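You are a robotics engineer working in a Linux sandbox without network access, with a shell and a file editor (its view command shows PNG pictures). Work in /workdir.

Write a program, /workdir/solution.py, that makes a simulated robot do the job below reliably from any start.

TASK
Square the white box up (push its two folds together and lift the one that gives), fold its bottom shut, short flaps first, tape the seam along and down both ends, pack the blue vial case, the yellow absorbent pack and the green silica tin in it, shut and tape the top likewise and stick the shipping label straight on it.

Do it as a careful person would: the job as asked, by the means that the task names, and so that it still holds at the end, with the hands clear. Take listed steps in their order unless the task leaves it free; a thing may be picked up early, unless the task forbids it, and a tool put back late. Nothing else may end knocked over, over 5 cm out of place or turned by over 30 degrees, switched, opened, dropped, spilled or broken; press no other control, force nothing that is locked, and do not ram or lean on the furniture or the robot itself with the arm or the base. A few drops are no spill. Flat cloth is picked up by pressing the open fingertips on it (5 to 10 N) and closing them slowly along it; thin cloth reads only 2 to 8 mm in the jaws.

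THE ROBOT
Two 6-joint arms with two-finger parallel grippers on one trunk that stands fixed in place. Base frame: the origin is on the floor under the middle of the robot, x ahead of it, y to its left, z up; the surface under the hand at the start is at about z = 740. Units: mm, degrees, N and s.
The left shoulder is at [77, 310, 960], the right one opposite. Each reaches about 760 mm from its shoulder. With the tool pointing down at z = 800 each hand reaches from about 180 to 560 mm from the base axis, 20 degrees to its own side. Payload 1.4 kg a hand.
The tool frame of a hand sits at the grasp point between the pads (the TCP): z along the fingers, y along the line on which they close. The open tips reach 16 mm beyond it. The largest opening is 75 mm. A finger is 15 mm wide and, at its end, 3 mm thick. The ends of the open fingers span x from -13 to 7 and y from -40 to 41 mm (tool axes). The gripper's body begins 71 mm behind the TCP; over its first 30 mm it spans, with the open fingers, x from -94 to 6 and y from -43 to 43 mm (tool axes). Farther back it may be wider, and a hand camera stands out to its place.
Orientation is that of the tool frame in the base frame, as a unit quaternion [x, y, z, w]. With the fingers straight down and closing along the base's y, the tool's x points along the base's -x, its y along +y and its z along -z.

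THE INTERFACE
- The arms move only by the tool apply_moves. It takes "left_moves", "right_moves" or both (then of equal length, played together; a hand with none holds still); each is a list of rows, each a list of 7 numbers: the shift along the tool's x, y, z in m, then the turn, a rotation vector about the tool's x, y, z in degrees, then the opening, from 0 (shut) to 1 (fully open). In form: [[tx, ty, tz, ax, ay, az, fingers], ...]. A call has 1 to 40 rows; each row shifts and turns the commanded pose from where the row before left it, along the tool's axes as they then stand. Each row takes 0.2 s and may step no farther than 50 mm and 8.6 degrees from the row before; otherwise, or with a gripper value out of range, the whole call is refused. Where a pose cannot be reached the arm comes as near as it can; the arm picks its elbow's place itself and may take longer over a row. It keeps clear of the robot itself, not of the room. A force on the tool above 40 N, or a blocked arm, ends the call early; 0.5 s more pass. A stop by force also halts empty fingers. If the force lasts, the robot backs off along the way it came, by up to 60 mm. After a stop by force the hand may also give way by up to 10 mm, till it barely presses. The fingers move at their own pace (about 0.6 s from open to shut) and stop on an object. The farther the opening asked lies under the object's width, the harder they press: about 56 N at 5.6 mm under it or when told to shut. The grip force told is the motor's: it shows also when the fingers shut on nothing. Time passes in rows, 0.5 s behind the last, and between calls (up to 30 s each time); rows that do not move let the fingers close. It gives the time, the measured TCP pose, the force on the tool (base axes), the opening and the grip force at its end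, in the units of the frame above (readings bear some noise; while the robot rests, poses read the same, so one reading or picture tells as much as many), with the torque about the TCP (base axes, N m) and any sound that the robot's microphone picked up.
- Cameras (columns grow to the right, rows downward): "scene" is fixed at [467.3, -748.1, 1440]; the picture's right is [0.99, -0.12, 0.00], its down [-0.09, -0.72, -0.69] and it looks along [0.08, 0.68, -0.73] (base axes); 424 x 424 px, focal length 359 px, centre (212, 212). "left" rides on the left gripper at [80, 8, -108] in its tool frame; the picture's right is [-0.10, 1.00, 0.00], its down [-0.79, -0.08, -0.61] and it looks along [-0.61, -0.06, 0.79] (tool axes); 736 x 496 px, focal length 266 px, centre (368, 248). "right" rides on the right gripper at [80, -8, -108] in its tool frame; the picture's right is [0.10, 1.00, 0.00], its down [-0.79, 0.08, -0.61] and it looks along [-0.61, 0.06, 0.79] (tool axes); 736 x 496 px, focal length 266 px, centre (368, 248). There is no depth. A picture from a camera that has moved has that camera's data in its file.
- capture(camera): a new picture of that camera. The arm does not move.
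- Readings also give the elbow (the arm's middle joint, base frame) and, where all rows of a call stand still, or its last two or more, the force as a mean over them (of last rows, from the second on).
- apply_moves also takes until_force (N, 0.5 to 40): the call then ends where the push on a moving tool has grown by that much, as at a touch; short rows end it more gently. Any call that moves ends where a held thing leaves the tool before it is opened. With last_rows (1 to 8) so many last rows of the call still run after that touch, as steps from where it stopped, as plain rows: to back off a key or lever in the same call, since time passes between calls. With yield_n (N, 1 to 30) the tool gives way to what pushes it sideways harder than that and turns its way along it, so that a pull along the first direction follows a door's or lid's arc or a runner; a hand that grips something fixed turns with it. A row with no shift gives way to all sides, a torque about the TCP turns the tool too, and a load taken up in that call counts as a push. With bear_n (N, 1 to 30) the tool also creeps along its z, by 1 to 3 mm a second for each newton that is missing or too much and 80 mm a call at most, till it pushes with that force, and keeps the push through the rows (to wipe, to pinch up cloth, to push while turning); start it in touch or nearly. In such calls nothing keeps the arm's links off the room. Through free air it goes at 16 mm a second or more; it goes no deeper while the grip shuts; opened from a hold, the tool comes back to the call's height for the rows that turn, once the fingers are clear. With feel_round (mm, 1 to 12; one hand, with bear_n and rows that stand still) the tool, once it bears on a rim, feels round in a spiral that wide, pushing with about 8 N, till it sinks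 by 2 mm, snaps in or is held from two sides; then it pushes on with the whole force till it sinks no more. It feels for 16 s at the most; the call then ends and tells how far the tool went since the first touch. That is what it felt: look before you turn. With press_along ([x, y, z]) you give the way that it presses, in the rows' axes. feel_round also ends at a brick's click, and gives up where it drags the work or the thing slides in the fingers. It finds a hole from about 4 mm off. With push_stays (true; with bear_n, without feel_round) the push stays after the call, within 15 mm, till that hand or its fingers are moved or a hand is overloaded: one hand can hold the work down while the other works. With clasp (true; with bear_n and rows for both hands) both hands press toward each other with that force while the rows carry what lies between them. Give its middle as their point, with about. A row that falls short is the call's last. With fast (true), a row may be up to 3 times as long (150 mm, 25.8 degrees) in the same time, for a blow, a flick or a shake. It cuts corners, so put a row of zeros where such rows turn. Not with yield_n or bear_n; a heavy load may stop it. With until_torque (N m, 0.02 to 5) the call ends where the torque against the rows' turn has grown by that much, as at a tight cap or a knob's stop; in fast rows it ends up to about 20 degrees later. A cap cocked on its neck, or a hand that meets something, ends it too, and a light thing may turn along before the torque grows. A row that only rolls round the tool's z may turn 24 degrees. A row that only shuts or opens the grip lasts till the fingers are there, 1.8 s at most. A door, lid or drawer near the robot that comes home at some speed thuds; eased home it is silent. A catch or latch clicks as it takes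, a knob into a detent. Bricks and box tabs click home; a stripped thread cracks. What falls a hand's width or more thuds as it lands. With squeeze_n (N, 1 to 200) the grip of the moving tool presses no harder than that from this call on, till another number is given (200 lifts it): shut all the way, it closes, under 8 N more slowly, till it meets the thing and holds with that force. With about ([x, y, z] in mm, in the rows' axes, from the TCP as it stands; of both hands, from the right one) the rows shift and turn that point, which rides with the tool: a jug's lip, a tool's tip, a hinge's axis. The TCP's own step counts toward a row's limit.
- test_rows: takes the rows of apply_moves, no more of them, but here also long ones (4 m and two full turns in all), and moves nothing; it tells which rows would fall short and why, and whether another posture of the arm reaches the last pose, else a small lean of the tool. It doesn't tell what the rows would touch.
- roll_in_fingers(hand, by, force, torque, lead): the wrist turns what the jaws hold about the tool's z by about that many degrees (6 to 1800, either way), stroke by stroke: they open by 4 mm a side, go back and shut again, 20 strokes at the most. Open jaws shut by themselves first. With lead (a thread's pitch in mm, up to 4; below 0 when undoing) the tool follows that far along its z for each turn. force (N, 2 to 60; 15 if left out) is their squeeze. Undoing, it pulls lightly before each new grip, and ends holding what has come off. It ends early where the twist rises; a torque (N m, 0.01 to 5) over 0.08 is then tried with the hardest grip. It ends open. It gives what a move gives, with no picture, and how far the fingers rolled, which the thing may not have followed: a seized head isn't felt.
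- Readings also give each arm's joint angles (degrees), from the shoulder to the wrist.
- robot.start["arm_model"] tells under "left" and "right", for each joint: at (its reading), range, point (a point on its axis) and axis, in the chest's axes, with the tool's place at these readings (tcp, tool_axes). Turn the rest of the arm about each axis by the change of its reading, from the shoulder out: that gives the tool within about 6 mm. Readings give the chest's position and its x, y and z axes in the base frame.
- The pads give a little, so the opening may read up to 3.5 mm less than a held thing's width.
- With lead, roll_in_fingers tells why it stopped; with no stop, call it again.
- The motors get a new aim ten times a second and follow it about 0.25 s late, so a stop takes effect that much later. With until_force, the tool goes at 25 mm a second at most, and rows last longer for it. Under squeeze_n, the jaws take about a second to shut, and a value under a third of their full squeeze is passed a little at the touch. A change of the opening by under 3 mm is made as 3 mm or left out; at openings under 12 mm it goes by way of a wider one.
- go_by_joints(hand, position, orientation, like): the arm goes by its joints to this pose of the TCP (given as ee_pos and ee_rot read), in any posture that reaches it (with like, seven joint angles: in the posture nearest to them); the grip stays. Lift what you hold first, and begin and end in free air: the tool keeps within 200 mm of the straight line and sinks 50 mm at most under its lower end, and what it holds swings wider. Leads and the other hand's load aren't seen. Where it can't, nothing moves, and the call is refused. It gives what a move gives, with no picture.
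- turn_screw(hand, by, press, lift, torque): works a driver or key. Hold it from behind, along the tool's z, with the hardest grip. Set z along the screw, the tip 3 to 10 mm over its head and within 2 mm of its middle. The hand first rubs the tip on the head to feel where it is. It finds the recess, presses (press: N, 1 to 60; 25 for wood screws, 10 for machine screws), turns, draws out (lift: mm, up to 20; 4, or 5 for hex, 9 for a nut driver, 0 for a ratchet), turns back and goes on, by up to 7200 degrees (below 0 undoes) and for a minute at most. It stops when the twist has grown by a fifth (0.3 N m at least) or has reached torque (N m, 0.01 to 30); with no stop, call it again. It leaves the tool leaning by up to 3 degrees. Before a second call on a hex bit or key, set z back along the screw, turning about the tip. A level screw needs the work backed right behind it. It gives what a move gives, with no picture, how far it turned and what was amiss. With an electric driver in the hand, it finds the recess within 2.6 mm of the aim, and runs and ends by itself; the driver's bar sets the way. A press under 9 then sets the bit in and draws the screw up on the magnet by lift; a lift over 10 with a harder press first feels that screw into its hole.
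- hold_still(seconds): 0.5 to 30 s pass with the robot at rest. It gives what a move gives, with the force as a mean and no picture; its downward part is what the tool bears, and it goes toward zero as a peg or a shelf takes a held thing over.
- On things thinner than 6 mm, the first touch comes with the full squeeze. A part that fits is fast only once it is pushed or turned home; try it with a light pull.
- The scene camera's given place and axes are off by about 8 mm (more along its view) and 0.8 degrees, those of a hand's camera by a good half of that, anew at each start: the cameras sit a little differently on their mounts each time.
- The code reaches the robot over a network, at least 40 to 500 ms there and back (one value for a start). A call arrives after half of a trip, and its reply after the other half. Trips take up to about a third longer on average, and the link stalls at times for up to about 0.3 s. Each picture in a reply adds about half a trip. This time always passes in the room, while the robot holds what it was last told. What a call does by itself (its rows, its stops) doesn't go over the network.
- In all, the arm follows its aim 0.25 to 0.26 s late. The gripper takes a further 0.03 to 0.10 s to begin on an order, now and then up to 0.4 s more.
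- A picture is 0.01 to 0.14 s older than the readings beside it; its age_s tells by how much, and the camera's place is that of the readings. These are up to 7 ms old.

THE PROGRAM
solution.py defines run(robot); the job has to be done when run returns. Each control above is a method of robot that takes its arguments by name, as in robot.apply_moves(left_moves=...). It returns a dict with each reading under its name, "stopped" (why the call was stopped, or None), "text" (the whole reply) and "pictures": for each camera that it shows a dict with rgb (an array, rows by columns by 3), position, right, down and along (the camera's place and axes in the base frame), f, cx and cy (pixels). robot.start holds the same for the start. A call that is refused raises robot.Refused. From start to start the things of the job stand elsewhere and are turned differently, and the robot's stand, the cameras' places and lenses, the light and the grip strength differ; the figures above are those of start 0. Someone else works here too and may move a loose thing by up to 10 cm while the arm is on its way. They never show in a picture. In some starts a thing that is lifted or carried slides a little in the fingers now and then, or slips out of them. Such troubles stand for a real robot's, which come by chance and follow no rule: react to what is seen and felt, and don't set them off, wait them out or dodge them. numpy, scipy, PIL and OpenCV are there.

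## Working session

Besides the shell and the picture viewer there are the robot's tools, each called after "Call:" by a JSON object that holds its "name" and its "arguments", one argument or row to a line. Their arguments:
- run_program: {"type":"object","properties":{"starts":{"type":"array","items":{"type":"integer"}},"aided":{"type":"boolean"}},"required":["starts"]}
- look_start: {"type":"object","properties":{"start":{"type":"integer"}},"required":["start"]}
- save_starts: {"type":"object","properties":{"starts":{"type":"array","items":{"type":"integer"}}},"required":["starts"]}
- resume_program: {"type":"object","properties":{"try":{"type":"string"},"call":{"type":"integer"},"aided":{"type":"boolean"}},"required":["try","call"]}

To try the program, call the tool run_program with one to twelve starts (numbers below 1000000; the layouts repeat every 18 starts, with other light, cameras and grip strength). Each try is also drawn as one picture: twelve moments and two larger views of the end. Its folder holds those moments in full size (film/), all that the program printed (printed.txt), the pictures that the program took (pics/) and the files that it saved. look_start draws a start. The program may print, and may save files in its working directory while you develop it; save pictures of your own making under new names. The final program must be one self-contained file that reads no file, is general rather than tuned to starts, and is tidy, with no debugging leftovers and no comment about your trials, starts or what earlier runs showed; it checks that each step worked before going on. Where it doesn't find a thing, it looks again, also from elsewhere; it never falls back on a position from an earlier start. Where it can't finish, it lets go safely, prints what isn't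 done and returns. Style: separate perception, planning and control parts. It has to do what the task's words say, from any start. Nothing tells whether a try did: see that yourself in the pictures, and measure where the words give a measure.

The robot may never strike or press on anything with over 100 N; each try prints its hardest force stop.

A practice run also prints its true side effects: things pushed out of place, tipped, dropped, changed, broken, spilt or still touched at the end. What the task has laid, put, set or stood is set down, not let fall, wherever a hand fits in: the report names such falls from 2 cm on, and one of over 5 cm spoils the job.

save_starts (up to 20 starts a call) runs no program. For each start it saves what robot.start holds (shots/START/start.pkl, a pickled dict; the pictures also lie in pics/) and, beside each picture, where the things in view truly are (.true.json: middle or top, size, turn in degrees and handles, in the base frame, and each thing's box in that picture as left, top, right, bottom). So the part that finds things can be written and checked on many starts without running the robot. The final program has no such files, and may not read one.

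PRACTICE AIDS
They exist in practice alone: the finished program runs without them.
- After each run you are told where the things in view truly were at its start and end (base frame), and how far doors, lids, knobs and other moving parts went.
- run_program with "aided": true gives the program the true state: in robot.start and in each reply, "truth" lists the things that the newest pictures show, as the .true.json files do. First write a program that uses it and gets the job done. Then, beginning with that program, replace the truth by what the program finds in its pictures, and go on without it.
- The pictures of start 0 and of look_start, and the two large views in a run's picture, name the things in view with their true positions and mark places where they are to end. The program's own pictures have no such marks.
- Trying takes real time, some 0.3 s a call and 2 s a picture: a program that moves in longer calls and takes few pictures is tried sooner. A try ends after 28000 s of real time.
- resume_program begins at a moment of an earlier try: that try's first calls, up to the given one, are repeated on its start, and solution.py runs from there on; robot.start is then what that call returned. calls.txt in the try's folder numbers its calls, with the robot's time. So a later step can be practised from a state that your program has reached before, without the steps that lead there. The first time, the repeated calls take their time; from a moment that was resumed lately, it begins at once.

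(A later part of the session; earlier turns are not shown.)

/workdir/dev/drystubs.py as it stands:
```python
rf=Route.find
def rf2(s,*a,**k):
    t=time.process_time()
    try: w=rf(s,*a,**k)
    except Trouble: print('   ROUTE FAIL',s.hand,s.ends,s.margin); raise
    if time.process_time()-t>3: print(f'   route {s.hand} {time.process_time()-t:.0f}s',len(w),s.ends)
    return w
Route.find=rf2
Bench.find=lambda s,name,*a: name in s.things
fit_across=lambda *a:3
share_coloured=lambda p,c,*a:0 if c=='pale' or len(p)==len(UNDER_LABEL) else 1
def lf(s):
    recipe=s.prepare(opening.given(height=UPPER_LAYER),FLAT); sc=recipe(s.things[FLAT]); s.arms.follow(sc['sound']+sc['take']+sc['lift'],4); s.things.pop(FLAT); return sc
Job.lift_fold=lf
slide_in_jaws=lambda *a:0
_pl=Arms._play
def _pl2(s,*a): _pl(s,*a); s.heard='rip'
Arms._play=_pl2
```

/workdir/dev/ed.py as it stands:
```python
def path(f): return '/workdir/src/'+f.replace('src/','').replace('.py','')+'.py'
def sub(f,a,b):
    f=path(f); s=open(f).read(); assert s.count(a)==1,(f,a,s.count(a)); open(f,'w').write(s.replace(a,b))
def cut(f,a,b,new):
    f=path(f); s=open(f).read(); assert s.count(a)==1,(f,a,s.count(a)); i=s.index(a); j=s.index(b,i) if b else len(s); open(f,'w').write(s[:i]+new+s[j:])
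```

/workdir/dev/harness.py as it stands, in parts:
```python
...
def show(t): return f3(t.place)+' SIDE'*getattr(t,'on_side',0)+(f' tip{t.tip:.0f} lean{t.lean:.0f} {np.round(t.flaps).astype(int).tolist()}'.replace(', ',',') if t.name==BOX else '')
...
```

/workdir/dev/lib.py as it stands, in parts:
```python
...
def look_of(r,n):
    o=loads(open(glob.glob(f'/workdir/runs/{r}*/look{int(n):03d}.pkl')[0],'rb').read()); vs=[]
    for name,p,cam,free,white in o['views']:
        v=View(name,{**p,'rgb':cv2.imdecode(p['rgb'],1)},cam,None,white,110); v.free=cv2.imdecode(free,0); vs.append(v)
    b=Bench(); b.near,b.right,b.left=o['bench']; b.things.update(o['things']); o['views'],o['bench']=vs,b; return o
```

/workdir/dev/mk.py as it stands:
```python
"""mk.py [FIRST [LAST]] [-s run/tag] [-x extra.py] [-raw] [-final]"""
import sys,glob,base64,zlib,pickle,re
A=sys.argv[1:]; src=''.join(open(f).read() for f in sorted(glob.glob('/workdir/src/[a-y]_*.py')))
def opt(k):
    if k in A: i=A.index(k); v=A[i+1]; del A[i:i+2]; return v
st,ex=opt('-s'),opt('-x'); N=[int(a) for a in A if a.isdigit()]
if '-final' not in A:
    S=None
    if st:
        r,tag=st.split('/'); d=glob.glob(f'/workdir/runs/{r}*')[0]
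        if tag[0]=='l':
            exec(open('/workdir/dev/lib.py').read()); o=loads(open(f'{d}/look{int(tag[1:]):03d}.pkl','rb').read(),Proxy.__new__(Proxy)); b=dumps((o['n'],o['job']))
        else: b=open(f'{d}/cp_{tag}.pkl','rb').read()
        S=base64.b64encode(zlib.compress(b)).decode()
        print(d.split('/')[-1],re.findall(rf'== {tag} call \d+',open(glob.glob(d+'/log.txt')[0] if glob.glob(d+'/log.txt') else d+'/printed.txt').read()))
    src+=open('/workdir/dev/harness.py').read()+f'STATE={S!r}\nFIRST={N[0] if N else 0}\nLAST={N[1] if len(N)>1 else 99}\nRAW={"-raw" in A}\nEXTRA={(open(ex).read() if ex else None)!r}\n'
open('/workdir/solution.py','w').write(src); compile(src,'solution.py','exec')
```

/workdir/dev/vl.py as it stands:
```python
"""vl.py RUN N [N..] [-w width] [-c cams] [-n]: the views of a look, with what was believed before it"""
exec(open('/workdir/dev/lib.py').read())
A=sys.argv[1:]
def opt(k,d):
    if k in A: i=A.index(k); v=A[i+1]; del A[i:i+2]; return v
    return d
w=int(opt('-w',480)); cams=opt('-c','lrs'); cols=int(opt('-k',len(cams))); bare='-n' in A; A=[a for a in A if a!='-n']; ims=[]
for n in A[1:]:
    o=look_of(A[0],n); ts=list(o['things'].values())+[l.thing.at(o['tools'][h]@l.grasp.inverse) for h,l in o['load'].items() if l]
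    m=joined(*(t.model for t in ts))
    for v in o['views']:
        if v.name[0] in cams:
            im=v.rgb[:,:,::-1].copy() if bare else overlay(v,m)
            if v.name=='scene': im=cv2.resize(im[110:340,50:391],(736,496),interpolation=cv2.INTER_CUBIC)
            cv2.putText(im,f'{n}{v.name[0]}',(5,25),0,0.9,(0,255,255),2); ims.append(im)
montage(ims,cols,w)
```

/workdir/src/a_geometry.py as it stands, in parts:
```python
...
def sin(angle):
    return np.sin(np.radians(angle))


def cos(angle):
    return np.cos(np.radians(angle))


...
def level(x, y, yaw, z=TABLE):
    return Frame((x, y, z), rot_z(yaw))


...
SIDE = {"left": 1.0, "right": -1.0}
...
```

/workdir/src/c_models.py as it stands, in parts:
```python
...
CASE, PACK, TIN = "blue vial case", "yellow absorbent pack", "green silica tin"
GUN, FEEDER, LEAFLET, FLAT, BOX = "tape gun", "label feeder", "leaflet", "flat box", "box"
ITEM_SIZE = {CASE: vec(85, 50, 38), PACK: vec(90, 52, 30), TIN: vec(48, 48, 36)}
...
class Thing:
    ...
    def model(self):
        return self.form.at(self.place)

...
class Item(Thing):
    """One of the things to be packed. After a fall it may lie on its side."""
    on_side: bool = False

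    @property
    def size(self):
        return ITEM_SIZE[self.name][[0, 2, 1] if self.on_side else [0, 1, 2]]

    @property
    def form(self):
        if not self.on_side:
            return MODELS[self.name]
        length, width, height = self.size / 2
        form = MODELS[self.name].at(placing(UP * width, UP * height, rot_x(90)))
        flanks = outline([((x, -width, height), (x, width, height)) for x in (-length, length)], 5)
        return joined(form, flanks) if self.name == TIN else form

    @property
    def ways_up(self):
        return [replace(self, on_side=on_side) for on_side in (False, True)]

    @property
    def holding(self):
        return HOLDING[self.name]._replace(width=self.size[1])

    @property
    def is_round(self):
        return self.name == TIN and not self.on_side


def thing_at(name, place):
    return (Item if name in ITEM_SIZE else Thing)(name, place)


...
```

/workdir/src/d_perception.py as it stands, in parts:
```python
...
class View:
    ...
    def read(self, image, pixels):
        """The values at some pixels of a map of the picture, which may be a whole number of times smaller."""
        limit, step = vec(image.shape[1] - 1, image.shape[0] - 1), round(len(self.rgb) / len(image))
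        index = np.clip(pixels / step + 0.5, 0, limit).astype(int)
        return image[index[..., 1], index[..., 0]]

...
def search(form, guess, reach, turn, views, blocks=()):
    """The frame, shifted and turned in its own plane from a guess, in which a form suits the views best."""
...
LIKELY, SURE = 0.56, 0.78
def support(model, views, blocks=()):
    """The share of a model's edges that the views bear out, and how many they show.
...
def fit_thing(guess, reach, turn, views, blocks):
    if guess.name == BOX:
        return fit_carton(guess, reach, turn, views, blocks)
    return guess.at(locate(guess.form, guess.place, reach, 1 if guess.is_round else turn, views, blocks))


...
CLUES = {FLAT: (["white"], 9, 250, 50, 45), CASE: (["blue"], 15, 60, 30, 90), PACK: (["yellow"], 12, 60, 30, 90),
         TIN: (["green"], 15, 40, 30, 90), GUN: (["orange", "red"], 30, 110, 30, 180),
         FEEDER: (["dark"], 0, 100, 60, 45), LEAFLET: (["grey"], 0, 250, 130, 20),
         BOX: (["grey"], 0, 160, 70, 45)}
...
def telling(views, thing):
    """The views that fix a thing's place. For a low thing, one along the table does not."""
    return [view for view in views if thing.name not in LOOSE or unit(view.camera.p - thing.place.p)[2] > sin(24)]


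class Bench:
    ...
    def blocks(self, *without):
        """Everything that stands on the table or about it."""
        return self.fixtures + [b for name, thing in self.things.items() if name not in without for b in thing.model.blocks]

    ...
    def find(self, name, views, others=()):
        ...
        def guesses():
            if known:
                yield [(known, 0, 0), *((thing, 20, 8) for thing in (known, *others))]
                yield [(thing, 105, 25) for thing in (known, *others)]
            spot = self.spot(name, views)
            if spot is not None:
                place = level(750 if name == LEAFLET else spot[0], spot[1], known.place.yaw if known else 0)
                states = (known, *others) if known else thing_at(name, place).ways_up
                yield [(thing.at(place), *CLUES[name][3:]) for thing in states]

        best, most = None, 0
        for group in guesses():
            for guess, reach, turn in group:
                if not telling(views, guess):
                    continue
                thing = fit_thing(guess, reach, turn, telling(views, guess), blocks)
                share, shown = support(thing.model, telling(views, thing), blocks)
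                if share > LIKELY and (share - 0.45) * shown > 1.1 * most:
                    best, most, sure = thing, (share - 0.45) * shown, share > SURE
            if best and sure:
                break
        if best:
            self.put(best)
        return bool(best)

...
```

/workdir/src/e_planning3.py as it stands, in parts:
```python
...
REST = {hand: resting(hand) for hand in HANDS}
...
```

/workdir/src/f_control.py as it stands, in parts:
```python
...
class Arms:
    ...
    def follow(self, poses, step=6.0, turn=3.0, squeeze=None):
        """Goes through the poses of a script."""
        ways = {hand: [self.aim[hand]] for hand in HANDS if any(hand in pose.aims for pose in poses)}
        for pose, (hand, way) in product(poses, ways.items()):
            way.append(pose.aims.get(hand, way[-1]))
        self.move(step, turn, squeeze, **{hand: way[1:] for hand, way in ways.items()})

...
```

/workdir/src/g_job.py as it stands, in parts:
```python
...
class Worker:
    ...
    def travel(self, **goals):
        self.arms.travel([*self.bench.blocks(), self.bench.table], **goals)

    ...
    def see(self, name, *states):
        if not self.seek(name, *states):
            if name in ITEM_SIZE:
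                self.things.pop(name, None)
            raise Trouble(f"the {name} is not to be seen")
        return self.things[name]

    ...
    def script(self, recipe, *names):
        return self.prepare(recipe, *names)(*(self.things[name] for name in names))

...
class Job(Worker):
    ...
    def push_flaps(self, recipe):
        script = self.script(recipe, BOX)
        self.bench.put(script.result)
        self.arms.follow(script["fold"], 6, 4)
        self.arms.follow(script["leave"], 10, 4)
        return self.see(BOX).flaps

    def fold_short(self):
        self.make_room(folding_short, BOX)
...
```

```bash
cd /workdir && export OMP_NUM_THREADS=1; grep -c "SIDE" runs/*/log.txt | grep -v ":0"; grep "SIDE" runs/0[0-8]*/log.txt runs/09[0-6]*/log.txt | cut -c1-130 | head -30
```

```text
runs/096_start10/log.txt:1
runs/096_start16/log.txt:1
runs/097_start7/log.txt:13
runs/096_start10/log.txt:  [214] ca tin (426,-461,69) SIDE T (417,-471,-77) z758 1s
runs/096_start16/log.txt:  [383] ca tin (399,-573,43) SIDE T (373,-490,-59) z758 1sgrep: runs/0[0-8]*/log.txt: No such file or directory
```

```bash
cd /workdir && export OMP_NUM_THREADS=1; cat > dev/t1.py <<'E'
import sys; sys.path.insert(0,'dev'); from lib import *
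for r,n,xy in [('097_start7',n,(354,-458)) for n in (356,360,382,390,394)]+[('096_start10',214,(426,-461)),('096_start16',383,(380,-485))]:
    o=look_of(r,n); b=o['bench']; bl=b.blocks(TIN); out=[]
    for g in Item(TIN,level(*xy,0)).ways_up:
        t=fit_thing(g,*CLUES[TIN][3:],telling(o['views'],g),bl); s,k=support(t.model,telling(o['views'],t),bl); out.append(f'{show(t)} {s:.2f} {k}')
    print(r,n,out)
E
python dev/t1.py; python dev/vl.py 096_start16 383 -w 480 -c lrs
```

```text
097_start7 356 ['(356,-458,-1) 0.82 30', '(351,-456,-96) SIDE 0.65 48']
097_start7 360 ['(352,-457,-0) 0.98 28', '(353,-453,-11) SIDE 0.63 48']
097_start7 382 ['(357,-457,-1) 0.84 30', '(350,-459,-75) SIDE 0.77 48']
097_start7 390 ['(356,-457,-1) 0.90 30', '(351,-457,-84) SIDE 0.81 48']
097_start7 394 ['(355,-457,0) 0.92 30', '(355,-454,-79) SIDE 0.58 35']
096_start10 214 ['(431,-462,-0) 0.74 60', '(426,-461,69) SIDE 0.79 90']
096_start16 383 ['(382,-487,-0) 0.28 7', '(381,-489,-62) SIDE 0.44 11']
```

View /workdir/v/a.png

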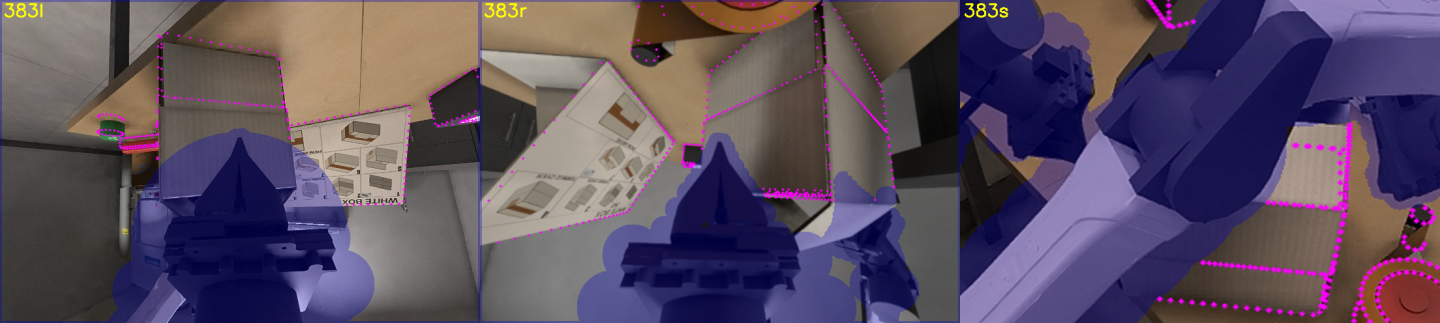

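```bash
cd /workdir && export OMP_NUM_THREADS=1; cat > dev/t.py <<'E'
from ed import *
sub('d_perception','''                states = (known, *others) if known else thing_at(name, place).ways_up
''','''                states = (*(known or thing_at(name, place, lost=True)).ways_up, *others)
''')
sub('d_perception','''                if share > LIKELY and (share - 0.45) * shown > 1.1 * most:
                    best, most, sure = thing, (share - 0.45) * shown, share > SURE
''','''                evidence = (share - 0.45) * shown / len(thing.model.edges)
                if share > LIKELY and evidence > 1.1 * most:
                    best, most, sure = thing, evidence, share > SURE
''')
sub('c_models','''    on_side: bool = False

''','''    may_have_fallen: bool = False
    on_side: bool = False

''')
sub('c_models','''        return [replace(self, on_side=on_side) for on_side in (False, True)]
''','''        return [self, replace(self, on_side=not self.on_side)] if self.may_have_fallen else [self]
''')
sub('c_models','''def thing_at(name, place):
    return (Item if name in ITEM_SIZE else Thing)(name, place)
''','''def thing_at(name, place, lost=False):
    return Item(name, place, may_have_fallen=lost) if name in ITEM_SIZE else Thing(name, place)
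''')
sub('g_job','''        self.arms.follow(script["leave"], 10, 4)
        return self.see(BOX).flaps
''','''        self.arms.follow(script["leave"], 10, 4)
        self.travel(**REST)
        return self.see(BOX).flaps
''')
E
PYTHONPATH=dev python dev/t.py; grep -n "Item(" src/*.py dev/harness.py | cut -c1-160; grep -n "thing_at" dev/harness.py | cut -c1-200
```

```text
src/c_models.py:150:class Item(Thing):
src/c_models.py:182:    return Item(name, place, may_have_fallen=lost) if name in ITEM_SIZE else Thing(name, place)
src/g_job.py:465:        self.packed.setdefault(name, Item(name, self.box.place))
dev/harness.py:123:    if isinstance(JOB.packed,set): JOB.packed={k:Item(k,Frame()) for k in JOB.packed}
34:    def persistent_load(s,i): return s.robot if i=='robot' else thing_at if i=='Thing' else (lambda *a:Load(*a[:2])) if i=='Load' else globals()[i]
```

```bash
cd /workdir && export OMP_NUM_THREADS=1; rm -rf runs/095* runs/096*/pics runs/096*/look* runs/098* runs/099*; python dev/mk.py && timeout 500 python dev/dry.py 4 2>&1 | tail -4; df -h /workdir | tail -1
```

```text
 labelling  w0.0 0s  
 peeling  w0.0 0s  
 labelling  w0.0 0s  
DONE 4 274 893 87
/dev/vda        252G  5.3G   76G   7% /
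```

Call:
{"name": "run_program", "arguments": {
  "starts": [0,1,2,3,4,6],
  "aided": true
}}

```text
start 0: the program ran to its end; ended at 1213 s after 564 calls; force stops 0; side effects: none; picture: runs/100_start0/film.png
truly, at the start (base frame, mm): white box middle [494.0, -88.0, 742.0], turned -62.0 degrees; blue vial case middle [515.0, 113.0, 759.0], turned 126.0 degrees; white box inside top [455.0, -109.0, 818.0], turned -62.0 degrees; yellow absorbent pack middle [463.0, 281.0, 755.0], turned 157.0 degrees; green silica tin middle [442.0, -369.0, 758.0], turned -77.0 degrees; shipping label middle [638.0, 187.0, 815.0], turned -85.0 degrees; white box front bottom flap middle [416.0, -130.0, 742.0], turned to 0.0 degrees (shut 90.0, open 0.0); white box left bottom flap middle [402.0, -97.0, 748.0], turned to 0.0 degrees (shut 90.0, open 0.0); white box back bottom flap middle [487.0, -262.0, 751.0], turned to 0.0 degrees (shut 90.0, open 0.0); white box left wall middle [477.0, -57.0, 748.0], turned to 2.0 degrees (shut 90.0, open 0.0); white box back wall middle [565.0, -220.0, 751.0], turned to 178.0 degrees (shut 90.0, open 0.0); white box left top flap middle [552.0, -17.0, 748.0], turned to 0.0 degrees (shut 90.0, open 0.0); white box front top flap middle [572.0, -46.0, 742.0], turned to 0.0 degrees (shut 90.0, open 0.0); white box back top flap middle [643.0, -178.0, 751.0], turned to 0.0 degrees (shut 90.0, open 0.0)
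truly, at the end (base frame, mm): white box middle [557.0, -108.0, 792.0], turned -44.0 degrees; shipping label middle [490.0, -189.0, 845.0], turned -134.0 degrees; white box back top flap middle [477.0, -192.0, 843.0], turned to 90.3 degrees (shut 90.0, open 0.0); white box left top flap middle [451.0, -113.0, 839.0], turned to 90.0 degrees (shut 90.0, open 0.0); white box back wall middle [451.0, -219.0, 792.0], turned to 90.3 degrees (shut 90.0, open 0.0); white box left wall middle [423.0, -86.0, 792.0], turned to 89.7 degrees (shut 90.0, open 0.0); white box front top flap middle [531.0, -136.0, 843.0], turned to 90.2 degrees (shut 90.0, open 0.0); white box right top flap middle [557.0, -215.0, 839.0], turned to 90.0 degrees (shut 90.0, open 0.0); white box back bottom flap middle [477.0, -192.0, 742.0], turned to 90.0 degrees (shut 90.0, open 0.0); white box right wall middle [584.0, -242.0, 792.0], turned to 89.7 degrees (shut 90.0, open 0.0); label feeder middle [664.0, 189.0, 777.0], turned -85.0 degrees
truly, parts that move: white box front bottom flap turns from 90 (shut) to 0 (open) degrees: 0 at the start, -1.1 to 90.3 on the way, 90 at the end; white box left bottom flap turns from 90 (shut) to 0 (open) degrees: 0 at the start, 0 to 146 on the way, 89.7 at the end; white box back bottom flap turns from 90 (shut) to 0 (open) degrees: 0 at the start, -1.4 to 90.3 on the way, 90 at the end; white box left wall turns from 90 (shut) to 0 (open) degrees: 2 at the start, 2 to 109.8 on the way, 89.7 at the end; white box back wall turns from 90 (shut) to 0 (open) degrees: 178 at the start, 70.2 to 178 on the way, 90.3 at the end; white box left top flap turns from 90 (shut) to 0 (open) degrees: 0 at the start, 0 to 146.5 on the way, 90 at the end; white box front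 top flap turns from 90 (shut) to 0 (open) degrees: 0 at the start, -3.5 to 90.3 on the way, 90.2 at the end; white box back top flap turns from 90 (shut) to 0 (open) degrees: 0 at the start, -1.6 to 90.3 on the way, 90.3 at the end
[312]  FAIL packing (467,77,121) body1@take2=8
[564] END cpu 161

start 1: the program ran to its end; ended at 1277 s after 543 calls; force stops 0; side effects: none; picture: runs/100_start1/film.png
truly, at the start (base frame, mm): white box middle [521.0, 4.0, 742.0], turned -98.0 degrees; blue vial case middle [455.0, 375.0, 759.0], turned 42.0 degrees; white box inside top [477.0, 10.0, 818.0], turned -98.0 degrees; yellow absorbent pack middle [450.0, 214.0, 755.0], turned -142.0 degrees; green silica tin middle [444.0, -349.0, 758.0], turned -124.0 degrees; shipping label middle [738.0, 274.0, 815.0], turned -89.0 degrees; white box back bottom flap middle [413.0, -132.0, 751.0], turned to 0.0 degrees (shut 90.0, open 0.0); white box right bottom flap middle [412.0, -168.0, 744.0], turned to -0.0 degrees (shut 90.0, open 0.0); white box front bottom flap middle [433.0, 16.0, 742.0], turned to 0.0 degrees (shut 90.0, open 0.0); white box left bottom flap middle [442.0, 51.0, 748.0], turned to 0.0 degrees (shut 90.0, open 0.0); white box back wall middle [501.0, -144.0, 751.0], turned to 178.0 degrees (shut 90.0, open 0.0); white box right wall middle [496.0, -179.0, 744.0], turned to 2.0 degrees (shut 90.0, open 0.0); white box left wall middle [526.0, 39.0, 748.0], turned to 2.0 degrees (shut 90.0, open 0.0); white box back top flap middle [589.0, -156.0, 751.0], turned to 0.0 degrees (shut 90.0, open 0.0); white box right top flap middle [580.0, -191.0, 744.0], turned to -0.0 degrees (shut 90.0, open 0.0); white box front top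 flap middle [609.0, -8.0, 742.0], turned to 0.0 degrees (shut 90.0, open 0.0)
truly, at the end (base frame, mm): white box middle [540.0, -123.0, 792.0], turned -43.0 degrees; shipping label middle [466.0, -201.0, 845.0], turned -134.0 degrees; white box back top flap middle [462.0, -209.0, 843.0], turned to 90.2 degrees (shut 90.0, open 0.0); white box left top flap middle [434.0, -130.0, 839.0], turned to 90.0 degrees (shut 90.0, open 0.0); white box back wall middle [436.0, -237.0, 792.0], turned to 90.6 degrees (shut 90.0, open 0.0); white box left wall middle [406.0, -104.0, 792.0], turned to 89.4 degrees (shut 90.0, open 0.0); white box front top flap middle [514.0, -151.0, 843.0], turned to 90.3 degrees (shut 90.0, open 0.0); white box right top flap middle [542.0, -230.0, 839.0], turned to 90.0 degrees (shut 90.0, open 0.0); white box right wall middle [570.0, -256.0, 792.0], turned to 89.4 degrees (shut 90.0, open 0.0)
truly, parts that move: white box back bottom flap turns from 90 (shut) to 0 (open) degrees: 0 at the start, -0.5 to 90.3 on the way, 90 at the end; white box right bottom flap turns from 90 (shut) to 0 (open) degrees: -0 at the start, -0 to 130.5 on the way, 89.7 at the end; white box front bottom flap turns from 90 (shut) to 0 (open) degrees: 0 at the start, 0 to 90.3 on the way, 90 at the end; white box left bottom flap turns from 90 (shut) to 0 (open) degrees: 0 at the start, -0.9 to 150.2 on the way, 89.7 at the end; white box back wall turns from 90 (shut) to 0 (open) degrees: 178 at the start, 66.5 to 178 on the way, 90.6 at the end; white box right wall turns from 90 (shut) to 0 (open) degrees: 2 at the start, 2 to 113.5 on the way, 89.4 at the end; white box left wall turns from 90 (shut) to 0 (open) degrees: 2 at the start, 2 to 113.5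 on the way, 89.4 at the end; white box back top flap turns from 90 (shut) to 0 (open) degrees: 0 at the start, 0 to 90.3 on the way, 90.2 at the end
[543] END cpu 156

start 2: the program ran to its end; ended at 1281 s after 579 calls; force stops 0; side effects: none; picture: runs/100_start2/film.png
truly, at the start (base frame, mm): white box middle [479.0, -13.0, 742.0], turned -67.0 degrees; blue vial case middle [423.0, 171.0, 759.0], turned 1.0 degrees; white box inside top [437.0, -30.0, 818.0], turned -67.0 degrees; yellow absorbent pack middle [462.0, 286.0, 755.0], turned 118.0 degrees; green silica tin middle [464.0, -350.0, 758.0], turned -80.0 degrees; shipping label middle [583.0, 311.0, 815.0], turned -76.0 degrees; white box front bottom flap middle [397.0, -47.0, 742.0], turned to 0.0 degrees (shut 90.0, open 0.0); white box left bottom flap middle [387.0, -13.0, 748.0], turned to 0.0 degrees (shut 90.0, open 0.0); white box back bottom flap middle [454.0, -185.0, 751.0], turned to 0.0 degrees (shut 90.0, open 0.0); white box right bottom flap middle [471.0, -216.0, 744.0], turned to -0.0 degrees (shut 90.0, open 0.0); white box left wall middle [465.0, 20.0, 748.0], turned to 2.0 degrees (shut 90.0, open 0.0); white box back wall middle [536.0, -151.0, 751.0], turned to 178.0 degrees (shut 90.0, open 0.0); white box right wall middle [550.0, -184.0, 744.0], turned to 2.0 degrees (shut 90.0, open 0.0); white box left top flap middle [544.0, 52.0, 748.0], turned to 0.0 degrees (shut 90.0, open 0.0); white box front top flap middle [561.0, 21.0, 742.0], turned to 0.0 degrees (shut 90.0, open 0.0); white box back top flap middle [618.0, -117.0, 751.0], turned to 0.0 degrees (shut 90.0, open 0.0)
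truly, at the end (base frame, mm): white box middle [546.0, -112.0, 792.0], turned -44.0 degrees; shipping label middle [476.0, -191.0, 845.0], turned -133.0 degrees; white box back top flap middle [467.0, -196.0, 843.0], turned to 90.3 degrees (shut 90.0, open 0.0); white box left top flap middle [441.0, -115.0, 839.0], turned to 90.0 degrees (shut 90.0, open 0.0); white box back wall middle [440.0, -223.0, 792.0], turned to 91.0 degrees (shut 90.0, open 0.0); white box left wall middle [413.0, -89.0, 792.0], turned to 89.0 degrees (shut 90.0, open 0.0); white box front top flap middle [519.0, -139.0, 843.0], turned to 90.2 degrees (shut 90.0, open 0.0); white box right top flap middle [545.0, -219.0, 839.0], turned to 90.0 degrees (shut 90.0, open 0.0); white box back bottom flap middle [467.0, -196.0, 742.0], turned to 90.0 degrees (shut 90.0, open 0.0); white box right wall middle [573.0, -246.0, 792.0], turned to 89.0 degrees (shut 90.0, open 0.0); label feeder middle [609.0, 317.0, 777.0], turned -76.0 degrees; red tape gun middle [524.0, -477.0, 769.0], turned 8.0 degrees
truly, parts that move: white box front bottom flap turns from 90 (shut) to 0 (open) degrees: 0 at the start, -1.5 to 90.3 on the way, 90 at the end; white box left bottom flap turns from 90 (shut) to 0 (open) degrees: 0 at the start, -0.7 to 149.5 on the way, 89.7 at the end; white box back bottom flap turns from 90 (shut) to 0 (open) degrees: 0 at the start, -1.5 to 90.3 on the way, 90 at the end; white box right bottom flap turns from 90 (shut) to 0 (open) degrees: -0 at the start, -0.6 to 134.6 on the way, 89.7 at the end; white box left wall turns from 90 (shut) to 0 (open) degrees: 2 at the start, 2 to 91 on the way, 89 at the end; white box back wall turns from 90 (shut) to 0 (open) degrees: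 178 at the start, 89 to 178 on the way, 91 at the end; white box right wall turns from 90 (shut) to 0 (open) degrees: 2 at the start, 2 to 91 on the way, 89 at the end; white box left top flap turns from 90 (shut) to 0 (open) degrees: 0 at the start, -0.9 to 149.7 on the way, 90 at the end
[296]  FAIL packing (436,80,125) feeder/0@take2=10
[468] A try failed, as the tape is not to be seen in the gun.
[579] END cpu 166

start 3: the program ran to its end; ended at 1184 s after 547 calls; force stops 0; side effects: none; picture: runs/100_start3/film.png
truly, at the start (base frame, mm): white box middle [479.0, 126.0, 742.0], turned -80.0 degrees; blue vial case middle [466.0, 339.0, 759.0], turned 81.0 degrees; white box inside top [435.0, 118.0, 818.0], turned -80.0 degrees; yellow absorbent pack middle [543.0, 507.0, 755.0], turned -157.0 degrees; green silica tin middle [482.0, -202.0, 758.0], turned -80.0 degrees; shipping label middle [663.0, 347.0, 815.0], turned -121.0 degrees; white box back bottom flap middle [418.0, -37.0, 751.0], turned to 0.0 degrees (shut 90.0, open 0.0); white box front bottom flap middle [391.0, 111.0, 742.0], turned to 0.0 degrees (shut 90.0, open 0.0); white box left bottom flap middle [389.0, 146.0, 748.0], turned to 0.0 degrees (shut 90.0, open 0.0); white box back wall middle [505.0, -21.0, 751.0], turned to 178.0 degrees (shut 90.0, open 0.0); white box left wall middle [473.0, 161.0, 748.0], turned to 2.0 degrees (shut 90.0, open 0.0); white box left top flap middle [556.0, 176.0, 748.0], turned to 0.0 degrees (shut 90.0, open 0.0); white box back top flap middle [593.0, -5.0, 751.0], turned to 0.0 degrees (shut 90.0, open 0.0); white box front top flap middle [566.0, 142.0, 742.0], turned to 0.0 degrees (shut 90.0, open 0.0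); label feeder middle [685.0, 333.0, 777.0], turned -121.0 degrees
truly, at the end (base frame, mm): white box middle [563.0, -108.0, 792.0], turned -46.0 degrees; shipping label middle [486.0, -183.0, 845.0], turned -136.0 degrees; white box back top flap middle [480.0, -188.0, 843.0], turned to 90.3 degrees (shut 90.0, open 0.0); white box left top flap middle [457.0, -108.0, 839.0], turned to 90.0 degrees (shut 90.0, open 0.0); white box back wall middle [452.0, -214.0, 792.0], turned to 90.1 degrees (shut 90.0, open 0.0); white box left wall middle [430.0, -80.0, 792.0], turned to 89.9 degrees (shut 90.0, open 0.0); white box front top flap middle [536.0, -134.0, 843.0], turned to 90.2 degrees (shut 90.0, open 0.0); white box right top flap middle [559.0, -214.0, 839.0], turned to 90.0 degrees (shut 90.0, open 0.0); white box back bottom flap middle [480.0, -188.0, 742.0], turned to 90.0 degrees (shut 90.0, open 0.0); white box right wall middle [585.0, -242.0, 792.0], turned to 89.9 degrees (shut 90.0, open 0.0)
truly, parts that move: white box back bottom flap turns from 90 (shut) to 0 (open) degrees: 0 at the start, -1.4 to 90.3 on the way, 90 at the end; white box front bottom flap turns from 90 (shut) to 0 (open) degrees: 0 at the start, -1.2 to 90.3 on the way, 90 at the end; white box left bottom flap turns from 90 (shut) to 0 (open) degrees: 0 at the start, 0 to 146.9 on the way, 89.7 at the end; white box back wall turns from 90 (shut) to 0 (open) degrees: 178 at the start, 66 to 178 on the way, 90.1 at the end; white box left wall turns from 90 (shut) to 0 (open) degrees: 2 at the start, 2 to 114 on the way, 89.9 at the end; white box left top flap turns from 90 (shut) to 0 (open) degrees: 0 at the start, -1.5 to 147.1 on the way, 90 at the end; white box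 back top flap turns from 90 (shut) to 0 (open) degrees: 0 at the start, -0.6 to 90.3 on the way, 90.3 at the end; white box front top flap turns from 90 (shut) to 0 (open) degrees: 0 at the start, -7.7 to 90.3 on the way, 90.2 at the end
[547] END cpu 153

start 4: the program ran to its end; ended at 1272 s after 556 calls; force stops 0; side effects: none; picture: runs/100_start4/film.png
truly, at the start (base frame, mm): white box middle [495.0, -25.0, 742.0], turned -90.0 degrees; blue vial case middle [490.0, 277.0, 759.0], turned 91.0 degrees; white box inside top [450.0, -25.0, 818.0], turned -90.0 degrees; yellow absorbent pack middle [490.0, 149.0, 755.0], turned -100.0 degrees; green silica tin middle [400.0, -365.0, 758.0], turned -90.0 degrees; shipping label middle [615.0, 240.0, 815.0], turned -90.0 degrees; white box back bottom flap middle [406.0, -175.0, 751.0], turned to 0.0 degrees (shut 90.0, open 0.0); white box right bottom flap middle [410.0, -210.0, 744.0], turned to -0.0 degrees (shut 90.0, open 0.0); white box front bottom flap middle [406.0, -25.0, 742.0], turned to 0.0 degrees (shut 90.0, open 0.0); white box left bottom flap middle [410.0, 10.0, 748.0], turned to 0.0 degrees (shut 90.0, open 0.0); white box back wall middle [495.0, -175.0, 751.0], turned to 178.0 degrees (shut 90.0, open 0.0); white box left wall middle [495.0, 10.0, 748.0], turned to 2.0 degrees (shut 90.0, open 0.0); white box right wall middle [495.0, -210.0, 744.0], turned to 2.0 degrees (shut 90.0, open 0.0); label feeder middle [641.0, 240.0, 777.0], turned -90.0 degrees; white box left top flap middle [580.0, 10.0, 748.0], turned to 0.0 degrees (shut 90.0, open 0.0); white box back top flap middle [584.0, -175.0, 751.0], turned to 0.0 degrees (shut 90.0, open 0.0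)
truly, at the end (base frame, mm): white box middle [530.0, -128.0, 792.0], turned -43.0 degrees; shipping label middle [459.0, -207.0, 845.0], turned -134.0 degrees; white box back top flap middle [454.0, -215.0, 843.0], turned to 90.3 degrees (shut 90.0, open 0.0); white box left top flap middle [426.0, -135.0, 839.0], turned to 90.0 degrees (shut 90.0, open 0.0); white box back wall middle [428.0, -243.0, 792.0], turned to 91.7 degrees (shut 90.0, open 0.0); white box left wall middle [397.0, -109.0, 792.0], turned to 88.3 degrees (shut 90.0, open 0.0); white box front top flap middle [504.0, -156.0, 843.0], turned to 90.3 degrees (shut 90.0, open 0.0); white box right top flap middle [532.0, -237.0, 839.0], turned to 90.0 degrees (shut 90.0, open 0.0); white box right wall middle [560.0, -263.0, 792.0], turned to 88.3 degrees (shut 90.0, open 0.0); red tape gun middle [524.0, -444.0, 769.0], turned 10.0 degrees; label feeder middle [641.0, 240.0, 777.0], turned -90.0 degrees
truly, parts that move: white box back bottom flap turns from 90 (shut) to 0 (open) degrees: 0 at the start, 0 to 90.3 on the way, 90 at the end; white box right bottom flap turns from 90 (shut) to 0 (open) degrees: -0 at the start, -1.4 to 134.8 on the way, 89.7 at the end; white box front bottom flap turns from 90 (shut) to 0 (open) degrees: 0 at the start, -0.1 to 90.3 on the way, 90 at the end; white box left bottom flap turns from 90 (shut) to 0 (open) degrees: 0 at the start, -1.5 to 151.2 on the way, 89.7 at the end; white box back wall turns from 90 (shut) to 0 (open) degrees: 178 at the start, 67.3 to 178 on the way, 91.7 at the end; white box left wall turns from 90 (shut) to 0 (open) degrees: 2 at the start, 2 to 112.7 on the way, 88.3 at the end; white box right wall turns from 90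 (shut) to 0 (open) degrees: 2 at the start, 2 to 112.7 on the way, 88.3 at the end; white box left top flap turns from 90 (shut) to 0 (open) degrees: 0 at the start, -2 to 152.4 on the way, 90 at the end
[556] END cpu 168

start 6: the program ran to its end; ended at 1166 s after 539 calls; force stops 0; side effects: none; picture: runs/100_start6/film.png
truly, at the start (base frame, mm): blue vial case middle [594.0, 175.0, 759.0], turned -166.0 degrees; white box inside top [400.0, 25.0, 818.0], turned -90.0 degrees; yellow absorbent pack middle [339.0, 218.0, 755.0], turned 116.0 degrees; green silica tin middle [350.0, -315.0, 758.0], turned -90.0 degrees; shipping label middle [565.0, 290.0, 815.0], turned -90.0 degrees; white box back bottom flap middle [356.0, -125.0, 751.0], turned to 0.0 degrees (shut 90.0, open 0.0); white box back wall middle [445.0, -125.0, 751.0], turned to 178.0 degrees (shut 90.0, open 0.0); white box right wall middle [445.0, -160.0, 744.0], turned to 2.0 degrees (shut 90.0, open 0.0); white box front bottom flap middle [356.0, 25.0, 742.0], turned to 0.0 degrees (shut 90.0, open 0.0); white box left bottom flap middle [360.0, 60.0, 748.0], turned to 0.0 degrees (shut 90.0, open 0.0); white box back top flap middle [534.0, -125.0, 751.0], turned to 0.0 degrees (shut 90.0, open 0.0); white box left wall middle [445.0, 60.0, 748.0], turned to 2.0 degrees (shut 90.0, open 0.0); white box front top flap middle [534.0, 25.0, 742.0], turned to 0.0 degrees (shut 90.0, open 0.0); white box left top flap middle [530.0, 60.0, 748.0], turned to 0.0 degrees (shut 90.0, open 0.0); red tape gun middle [479.0, -396.0, 769.0], turned 10.0 degrees; label feeder middle [591.0, 290.0, 777.0], turned -90.0 degrees
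truly, at the end (base frame, mm): white box middle [555.0, -113.0, 792.0], turned -45.0 degrees; shipping label middle [485.0, -188.0, 845.0], turned -135.0 degrees; white box back top flap middle [474.0, -196.0, 843.0], turned to 90.3 degrees (shut 90.0, open 0.0); white box left top flap middle [449.0, -116.0, 839.0], turned to 90.0 degrees (shut 90.0, open 0.0); white box back wall middle [448.0, -223.0, 792.0], turned to 90.7 degrees (shut 90.0, open 0.0); white box left wall middle [422.0, -89.0, 792.0], turned to 89.3 degrees (shut 90.0, open 0.0); white box front top flap middle [528.0, -140.0, 843.0], turned to 90.2 degrees (shut 90.0, open 0.0); white box right top flap middle [553.0, -220.0, 839.0], turned to 90.0 degrees (shut 90.0, open 0.0); white box back bottom flap middle [474.0, -196.0, 742.0], turned to 90.0 degrees (shut 90.0, open 0.0); red tape gun middle [472.0, -396.0, 769.0], turned 9.0 degrees; white box right wall middle [580.0, -247.0, 792.0], turned to 89.3 degrees (shut 90.0, open 0.0); label feeder middle [591.0, 290.0, 777.0], turned -90.0 degrees
truly, parts that move: white box back bottom flap turns from 90 (shut) to 0 (open) degrees: 0 at the start, -1.5 to 90.3 on the way, 90 at the end; white box back wall turns from 90 (shut) to 0 (open) degrees: 178 at the start, 66.2 to 178 on the way, 90.7 at the end; white box right wall turns from 90 (shut) to 0 (open) degrees: 2 at the start, 2 to 113.8 on the way, 89.3 at the end; white box front bottom flap turns from 90 (shut) to 0 (open) degrees: 0 at the start, -1.5 to 90.3 on the way, 90 at the end; white box left bottom flap turns from 90 (shut) to 0 (open) degrees: 0 at the start, -0.7 to 149.3 on the way, 89.7 at the end; white box back top flap turns from 90 (shut) to 0 (open) degrees: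 0 at the start, 0 to 90.3 on the way, 90.3 at the end; white box left wall turns from 90 (shut) to 0 (open) degrees: 2 at the start, 2 to 113.8 on the way, 89.3 at the end; white box front top flap turns from 90 (shut) to 0 (open) degrees: 0 at the start, -4.2 to 90.3 on the way, 90.2 at the end
[539] END cpu 147
```

```bash
cd /workdir && export OMP_NUM_THREADS=1; for r in runs/100_*; do echo $r; grep -A3 "folding_long\|folding_short" $r/log.txt | grep " box " | grep "\[[789][0-9],[789][0-9]," | sed 's/.*tip0 lean//; s/T (.*wall//' | cut -c1-70 | awk 'NR%1==0' | tr '\n' ';' | cut -c1-700; echo; done; grep -B8 -A14 "A try" runs/100_start2/log.txt | cut -c1-150; grep -h "fit_across\|slide_in" runs/100_*/log.txt | awk '{printf "%s %.1f; ", $2, $3}'
```

```text
runs/100_start0
2 [81,89,0,0] 87 lb82 rb92 2s;-2 [90,90,33,25] 91 lb86 fb31 bb30 rb86 1s;-0 [90,90,44,46] 90 lb87 fb46 bb46 rb87 2s;0 [80,82,0,0] 90 lb90 lt82 rt85 2s;0 [90,90,34,22] 90 fb90 bb90 lt84 ft25 rb90 bt31 rt85 1s;0 [90,90,46,45] 90 bb90 lt87 ft46 bt47 rt87 2s;

runs/100_start1
2 [85,80,0,0] 87 rb83 lb85 2s;1 [90,90,32,33] 89 bb33 rb86 lb86 fb32 2s;1 [90,90,45,46] 89 bb47 rb88 lb88 fb47 3s;0 [84,84,0,0] 89 lb90 rt86 lt84 2s;0 [90,90,30,32] 89 bb90 rb90 fb90 rt86 bt31 lt86 ft35 1s;0 [90,90,48,45] 89 bb90 rt87 bt46 lt87 ft46 2s;

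runs/100_start2
4 [92,93,0,0] 87 lb93 rb95 2s;3 [90,90,32,32] 87 lb88 fb32 bb35 rb89 2s;4 [90,90,44,45] 87 lb90 fb47 bb47 rb90 2s;0 [84,86,0,0] 87 lb90 lt84 rt89 2s;0 [90,90,34,32] 89 fb90 bb90 rb90 lt86 ft34 bt32 rt89 3s;0 [90,90,46,46] 89 bb90 lt87 ft46 bt47 rt89 2s;

runs/100_start3
2 [89,87,0,0] 87 lb90 rb93 2s;1 [90,90,32,36] 89 lb86 bb35 fb30 rb87 2s;1 [90,90,44,46] 89 lb88 bb46 fb47 rb88 3s;0 [82,85,0,0] 89 lb90 fb90 lt83 rt87 2s;0 [90,90,26,32] 90 lb90 bb90 fb90 rb90 lt85 ft34 bt28 rt87 1s;0 [90,90,47,46] 90 bb90 lt87 ft46 bt47 rt87 2s;

runs/100_start4
3 [84,89,0,0] 87 lb85 rb91 3s;2 [90,90,35,31] 88 lb88 fb34 bb34 rb88 3s;0 [83,85,0,0] 88 lb90 lt86 rt87 2s;0 [90,90,36,32] 88 fb90 bb90 rb90 lt88 rt87 bt32 ft33 3s;0 [90,90,45,46] 88 lt88 rt88 bt47 ft47 2s;

runs/100_start6
2 [83,87,0,0] 87 lb84 rb89 3s;2 [90,90,34,60] 89 bb32 lb87 rb87 fb32 1s;1 [90,90,44,44] 89 bb46 lb87 rb87 fb47 2s;0 [84,86,0,0] 89 lb90 fb90 lt85 rt87 2s;0 [90,90,35,36] 89 bb90 rb90 fb90 bt34 lt86 ft34 rt87 3s;0 [90,90,47,46] 89 bb90 bt48 lt87 ft46 rt87 2s;

 taping  w3.6 1s  xtures/0@finish24=4
 taking_gun  w1.7 0s  
  [457] pe gun (532,-435,61) T (544,-422,63) z769 0s
  [461] pe gun (533,-435,62) T (544,-422,63) z769 0s
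 taping  w3.6 1s  xtures/0@finish24=4
  [466] slide_in_jaws 8.100087836844589
  [468] box (493,-181,133) tip0 lean0 [90,90,46,46] T (492,-166,136) z792 tip0 wall89 rb90 lt87 ft46 bt47 rt89 1s
  [468] fit_across None
A try failed, as the tape is not to be seen in the gun.
== r468 call 468 t=1002
  [480] box (492,-178,134) tip0 lean0 [90,90,46,46] T (492,-166,136) z792 tip0 wall89 bb90 lt87 ft46 bt47 rt89 1s
 taping  w3.6 1s  xtures/0@finish24=4
 taking_gun  w1.9 0s  
  [484] pe gun (541,-425,61) T (554,-412,62) z769 0s
  [488] pe gun (542,-425,61) T (554,-412,62) z769 0s
 taping  w3.6 1s  xtures/0@finish24=4
  [493] slide_in_jaws 2.576223998008534
  [495] box (493,-181,134) tip0 lean0 [90,90,46,46] T (492,-166,136) z792 tip0 wall89 rb90 lt87 ft46 bt47 rt89 1s
  [495] fit_across 3
 taping  w3.6 1s  xtures/0@finish24=4
  [498] heard rip, snap, rip, rip stopped None
  [500] heard rip, rip, rip, rip stopped None
  [504] heard rip, rip, rip, rip, rip stopped None
slide_in_jaws 2.0; fit_across -5.0; slide_in_jaws 1.3; fit_across -1.0; slide_in_jaws 2.7; fit_across -4.0; slide_in_jaws 5.3; fit_across -3.0; slide_in_jaws 3.4; fit_across 0.0; slide_in_jaws 8.1; fit_across 0.0; slide_in_jaws 2.6; fit_across 3.0; slide_in_jaws 2.3; fit_across 2.0; slide_in_jaws 3.4; fit_across 5.0; slide_in_jaws 2.6; fit_across -7.0; slide_in_jaws 2.8; fit_across -7.0; slide_in_jaws 1.7; fit_across -4.0; slide_in_jaws 1.7; fit_across 3.0; 
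```

```bash
cd /workdir && export OMP_NUM_THREADS=1; ls runs/100_start2/look46*; python dev/vl.py 100_start2 467 -w 736 -c l
```

```text
runs/100_start2/look461.pkl
runs/100_start2/look466.pkl
runs/100_start2/look467.pkl
runs/100_start2/look468.pkl
```

View /workdir/v/a.png

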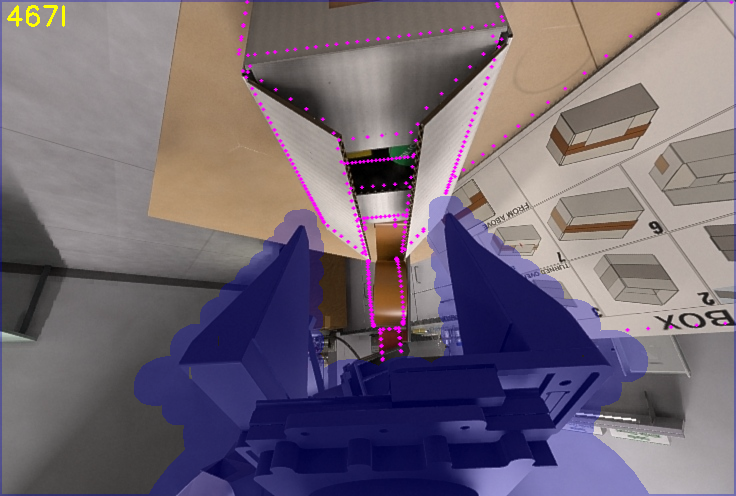

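```bash
cd /workdir && cat > dev/slides.py <<'E'
import glob,re,sys,numpy as np
for f in sorted(glob.glob(f'runs/{sys.argv[1]}*/log.txt')):
    L=open(f).read().split('\n'); out=[]
    G=[(i,[float(x) for x in m.groups()]) for i,l in enumerate(L) if (m:=re.search(r'pe gun \(.* T \((-?\d+),(-?\d+),(-?\d+)\)',l))]
    for i,l in enumerate(L):
        if 'slide_in_jaws' in l:
            a=[g for k,g in G if k<i][-1:]; b=[g for k,g in G if k>i][:1]
            if a and b:
                a,b=np.array(a[0]),np.array(b[0]); t=np.radians(a[2]); d=b-a
                out.append(f'{float(l.split()[-1]):.1f}: along {d[0]*np.cos(t)+d[1]*np.sin(t):.0f} across {-d[0]*np.sin(t)+d[1]*np.cos(t):.0f} turn {d[2]:.0f}')
    print(f[5:17],' | '.join(out))
E
python dev/slides.py 097; python dev/slides.py 100; sed -n '/^def grasp_of/,/^def item_grasp/p' src/e_planning3.py
```

```text
097_start12/ 4.2: along -0 across 1 turn 1 | 3.7: along 2 across -1 turn 0
097_start16/ 2.9: along 1 across 0 turn 1
097_start17/ 2.4: along 3 across 3 turn 0 | 1.6: along 4 across 2 turn -3
097_start5/l 5.2: along 0 across -1 turn 0 | 4.4: along 2 across 1 turn 0
097_start7/l 4.1: along 1 across 3 turn -1
097_start8/l 2.9: along -1 across 2 turn 0 | 2.4: along 3 across 4 turn -1
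100_start0/l 2.0: along 3 across -2 turn 0 | 1.3: along -2 across 1 turn 0
100_start1/l 2.7: along 2 across 0 turn 0 | 5.3: along -1 across -3 turn 1
100_start2/l 3.4: along -2 across -1 turn 1 | 8.1: along 13 across -4 turn -1 | 2.6: along 0 across 1 turn 1
100_start3/l 2.3: along 1 across 1 turn 0 | 3.4: along 3 across 1 turn 0
100_start4/l 2.6: along -2 across 3 turn 0 | 2.8: along 2 across 1 turn 1
100_start6/l 1.7: along -0 across 2 turn 0 | 1.7: along -1 across 0 turn 0
def grasp_of(point, tilt, flipped=False, turn=0.0):
    """The tool in a thing's frame, pointing down and along its x."""
    return Frame(ZERO, rot_z(turn)) @ Frame(point, axes((sin(tilt), 0, -cos(tilt)), X if flipped else -X))


# The gun can be worked only with this grasp, which is out of reach unless it lies near and at an angle.
WORKING_GRASP = grasp_of((-85.5, HANDLE[1], 21), 15, flipped=True)


def carrying_grasp(tilt):
    return grasp_of((-99.5, HANDLE[1], 21), tilt)


def add_taking(script, thing, hand, grasp, lift, *beside):
    tool, near, opening = thing.place @ grasp, joined(thing.model, *beside), thing.holding.opening
    script.add("ready", near, **{hand: Aim(tool.backed(75), opening), OTHER[hand]: REST[OTHER[hand]]})
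    script.add("near", **{hand: Aim(tool.backed(45), opening)})
    script.add("take", near, **{hand: Aim(tool, opening)})
    script.add("lift", **{hand: Aim(tool.raised(lift), 0.0)})
    script.grasp = grasp


def moving(thing, hand, grasp, goal, lift, *beside):
    script, near = Script(), joined(*beside) if beside else None
    add_taking(script, thing, hand, grasp, lift, *beside)
    for place in way(thing.place.raised(lift), goal.raised(lift), 0):
        script.add("carry", near, False, thing.at(place).model, **{hand: Aim(place @ grasp, 0.0)})
    for back in (0, 75):
        script.add("leave", near, False, **{hand: Aim((goal @ grasp).backed(back), thing.holding.opening)})
    script.result = thing.at(goal)
    return script


def item_grasp(item, tilt, ahead, flipped, end, spin):
```

```bash
cd /workdir && export OMP_NUM_THREADS=1; cat dev/tapes.py | head -20; python dev/tapes.py 100 | cut -c1-200; python dev/ends.py 100_start0 100_start1 100_start2 100_start3 100_start4 100_start6
```

```text
import re,glob,sys,numpy as np
for d in sorted(sum((glob.glob(f'/workdir/runs/{a}*') for a in sys.argv[1:]),[])):
    try: M=[l for l in open(d+'/moves.txt')]; L=open(d+'/log.txt').read()
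    except: continue
    H={int(n):h for n,h in re.findall(r'\[(\d+)\] heard (.*?) stopped',L)}
    T=[l for l in M if l.split()[1]=='tape']
    def v(s): return np.array([float(x) for x in s.split()])
    def parse(l):
        m=re.search(r'\| r at \[(.*?)\] off \[(.*?)\] (\d+)d ask \[(.*?)\] push \[(.*?)\]',l); return m and (int(l.split()[0]),int(l.split()[2][:-1]),v(m[1]),v(m[2]),v(m[4]),v(m[5]))
    for i,l in enumerate(T):
        p=parse(l)
        if p and np.linalg.norm(p[4][:2])>3 and i+1<len(T) and parse(T[i+1]) and parse(T[i+1])[4][2]<-3:
            X=p[4]/np.linalg.norm(p[4]); Y=np.cross([0,0,1],X); o=f'{d[-10:]} {p[0]} z{p[2][2]:.0f} '; last=p[0]-1
            for l2 in T[i:i+6]:
                q=parse(l2)
                if not q or q[0]-last>5: break
                o+=f"| {q[3]@X:.0f},{q[3]@Y:.0f},{q[3][2]:.0f} "+'/'.join(H.get(n,'').replace('rip','r').replace('snap','S').replace(', ','') for n in range(last+1,q[0]+1))+' '; last=q[0]
            print(o)
```

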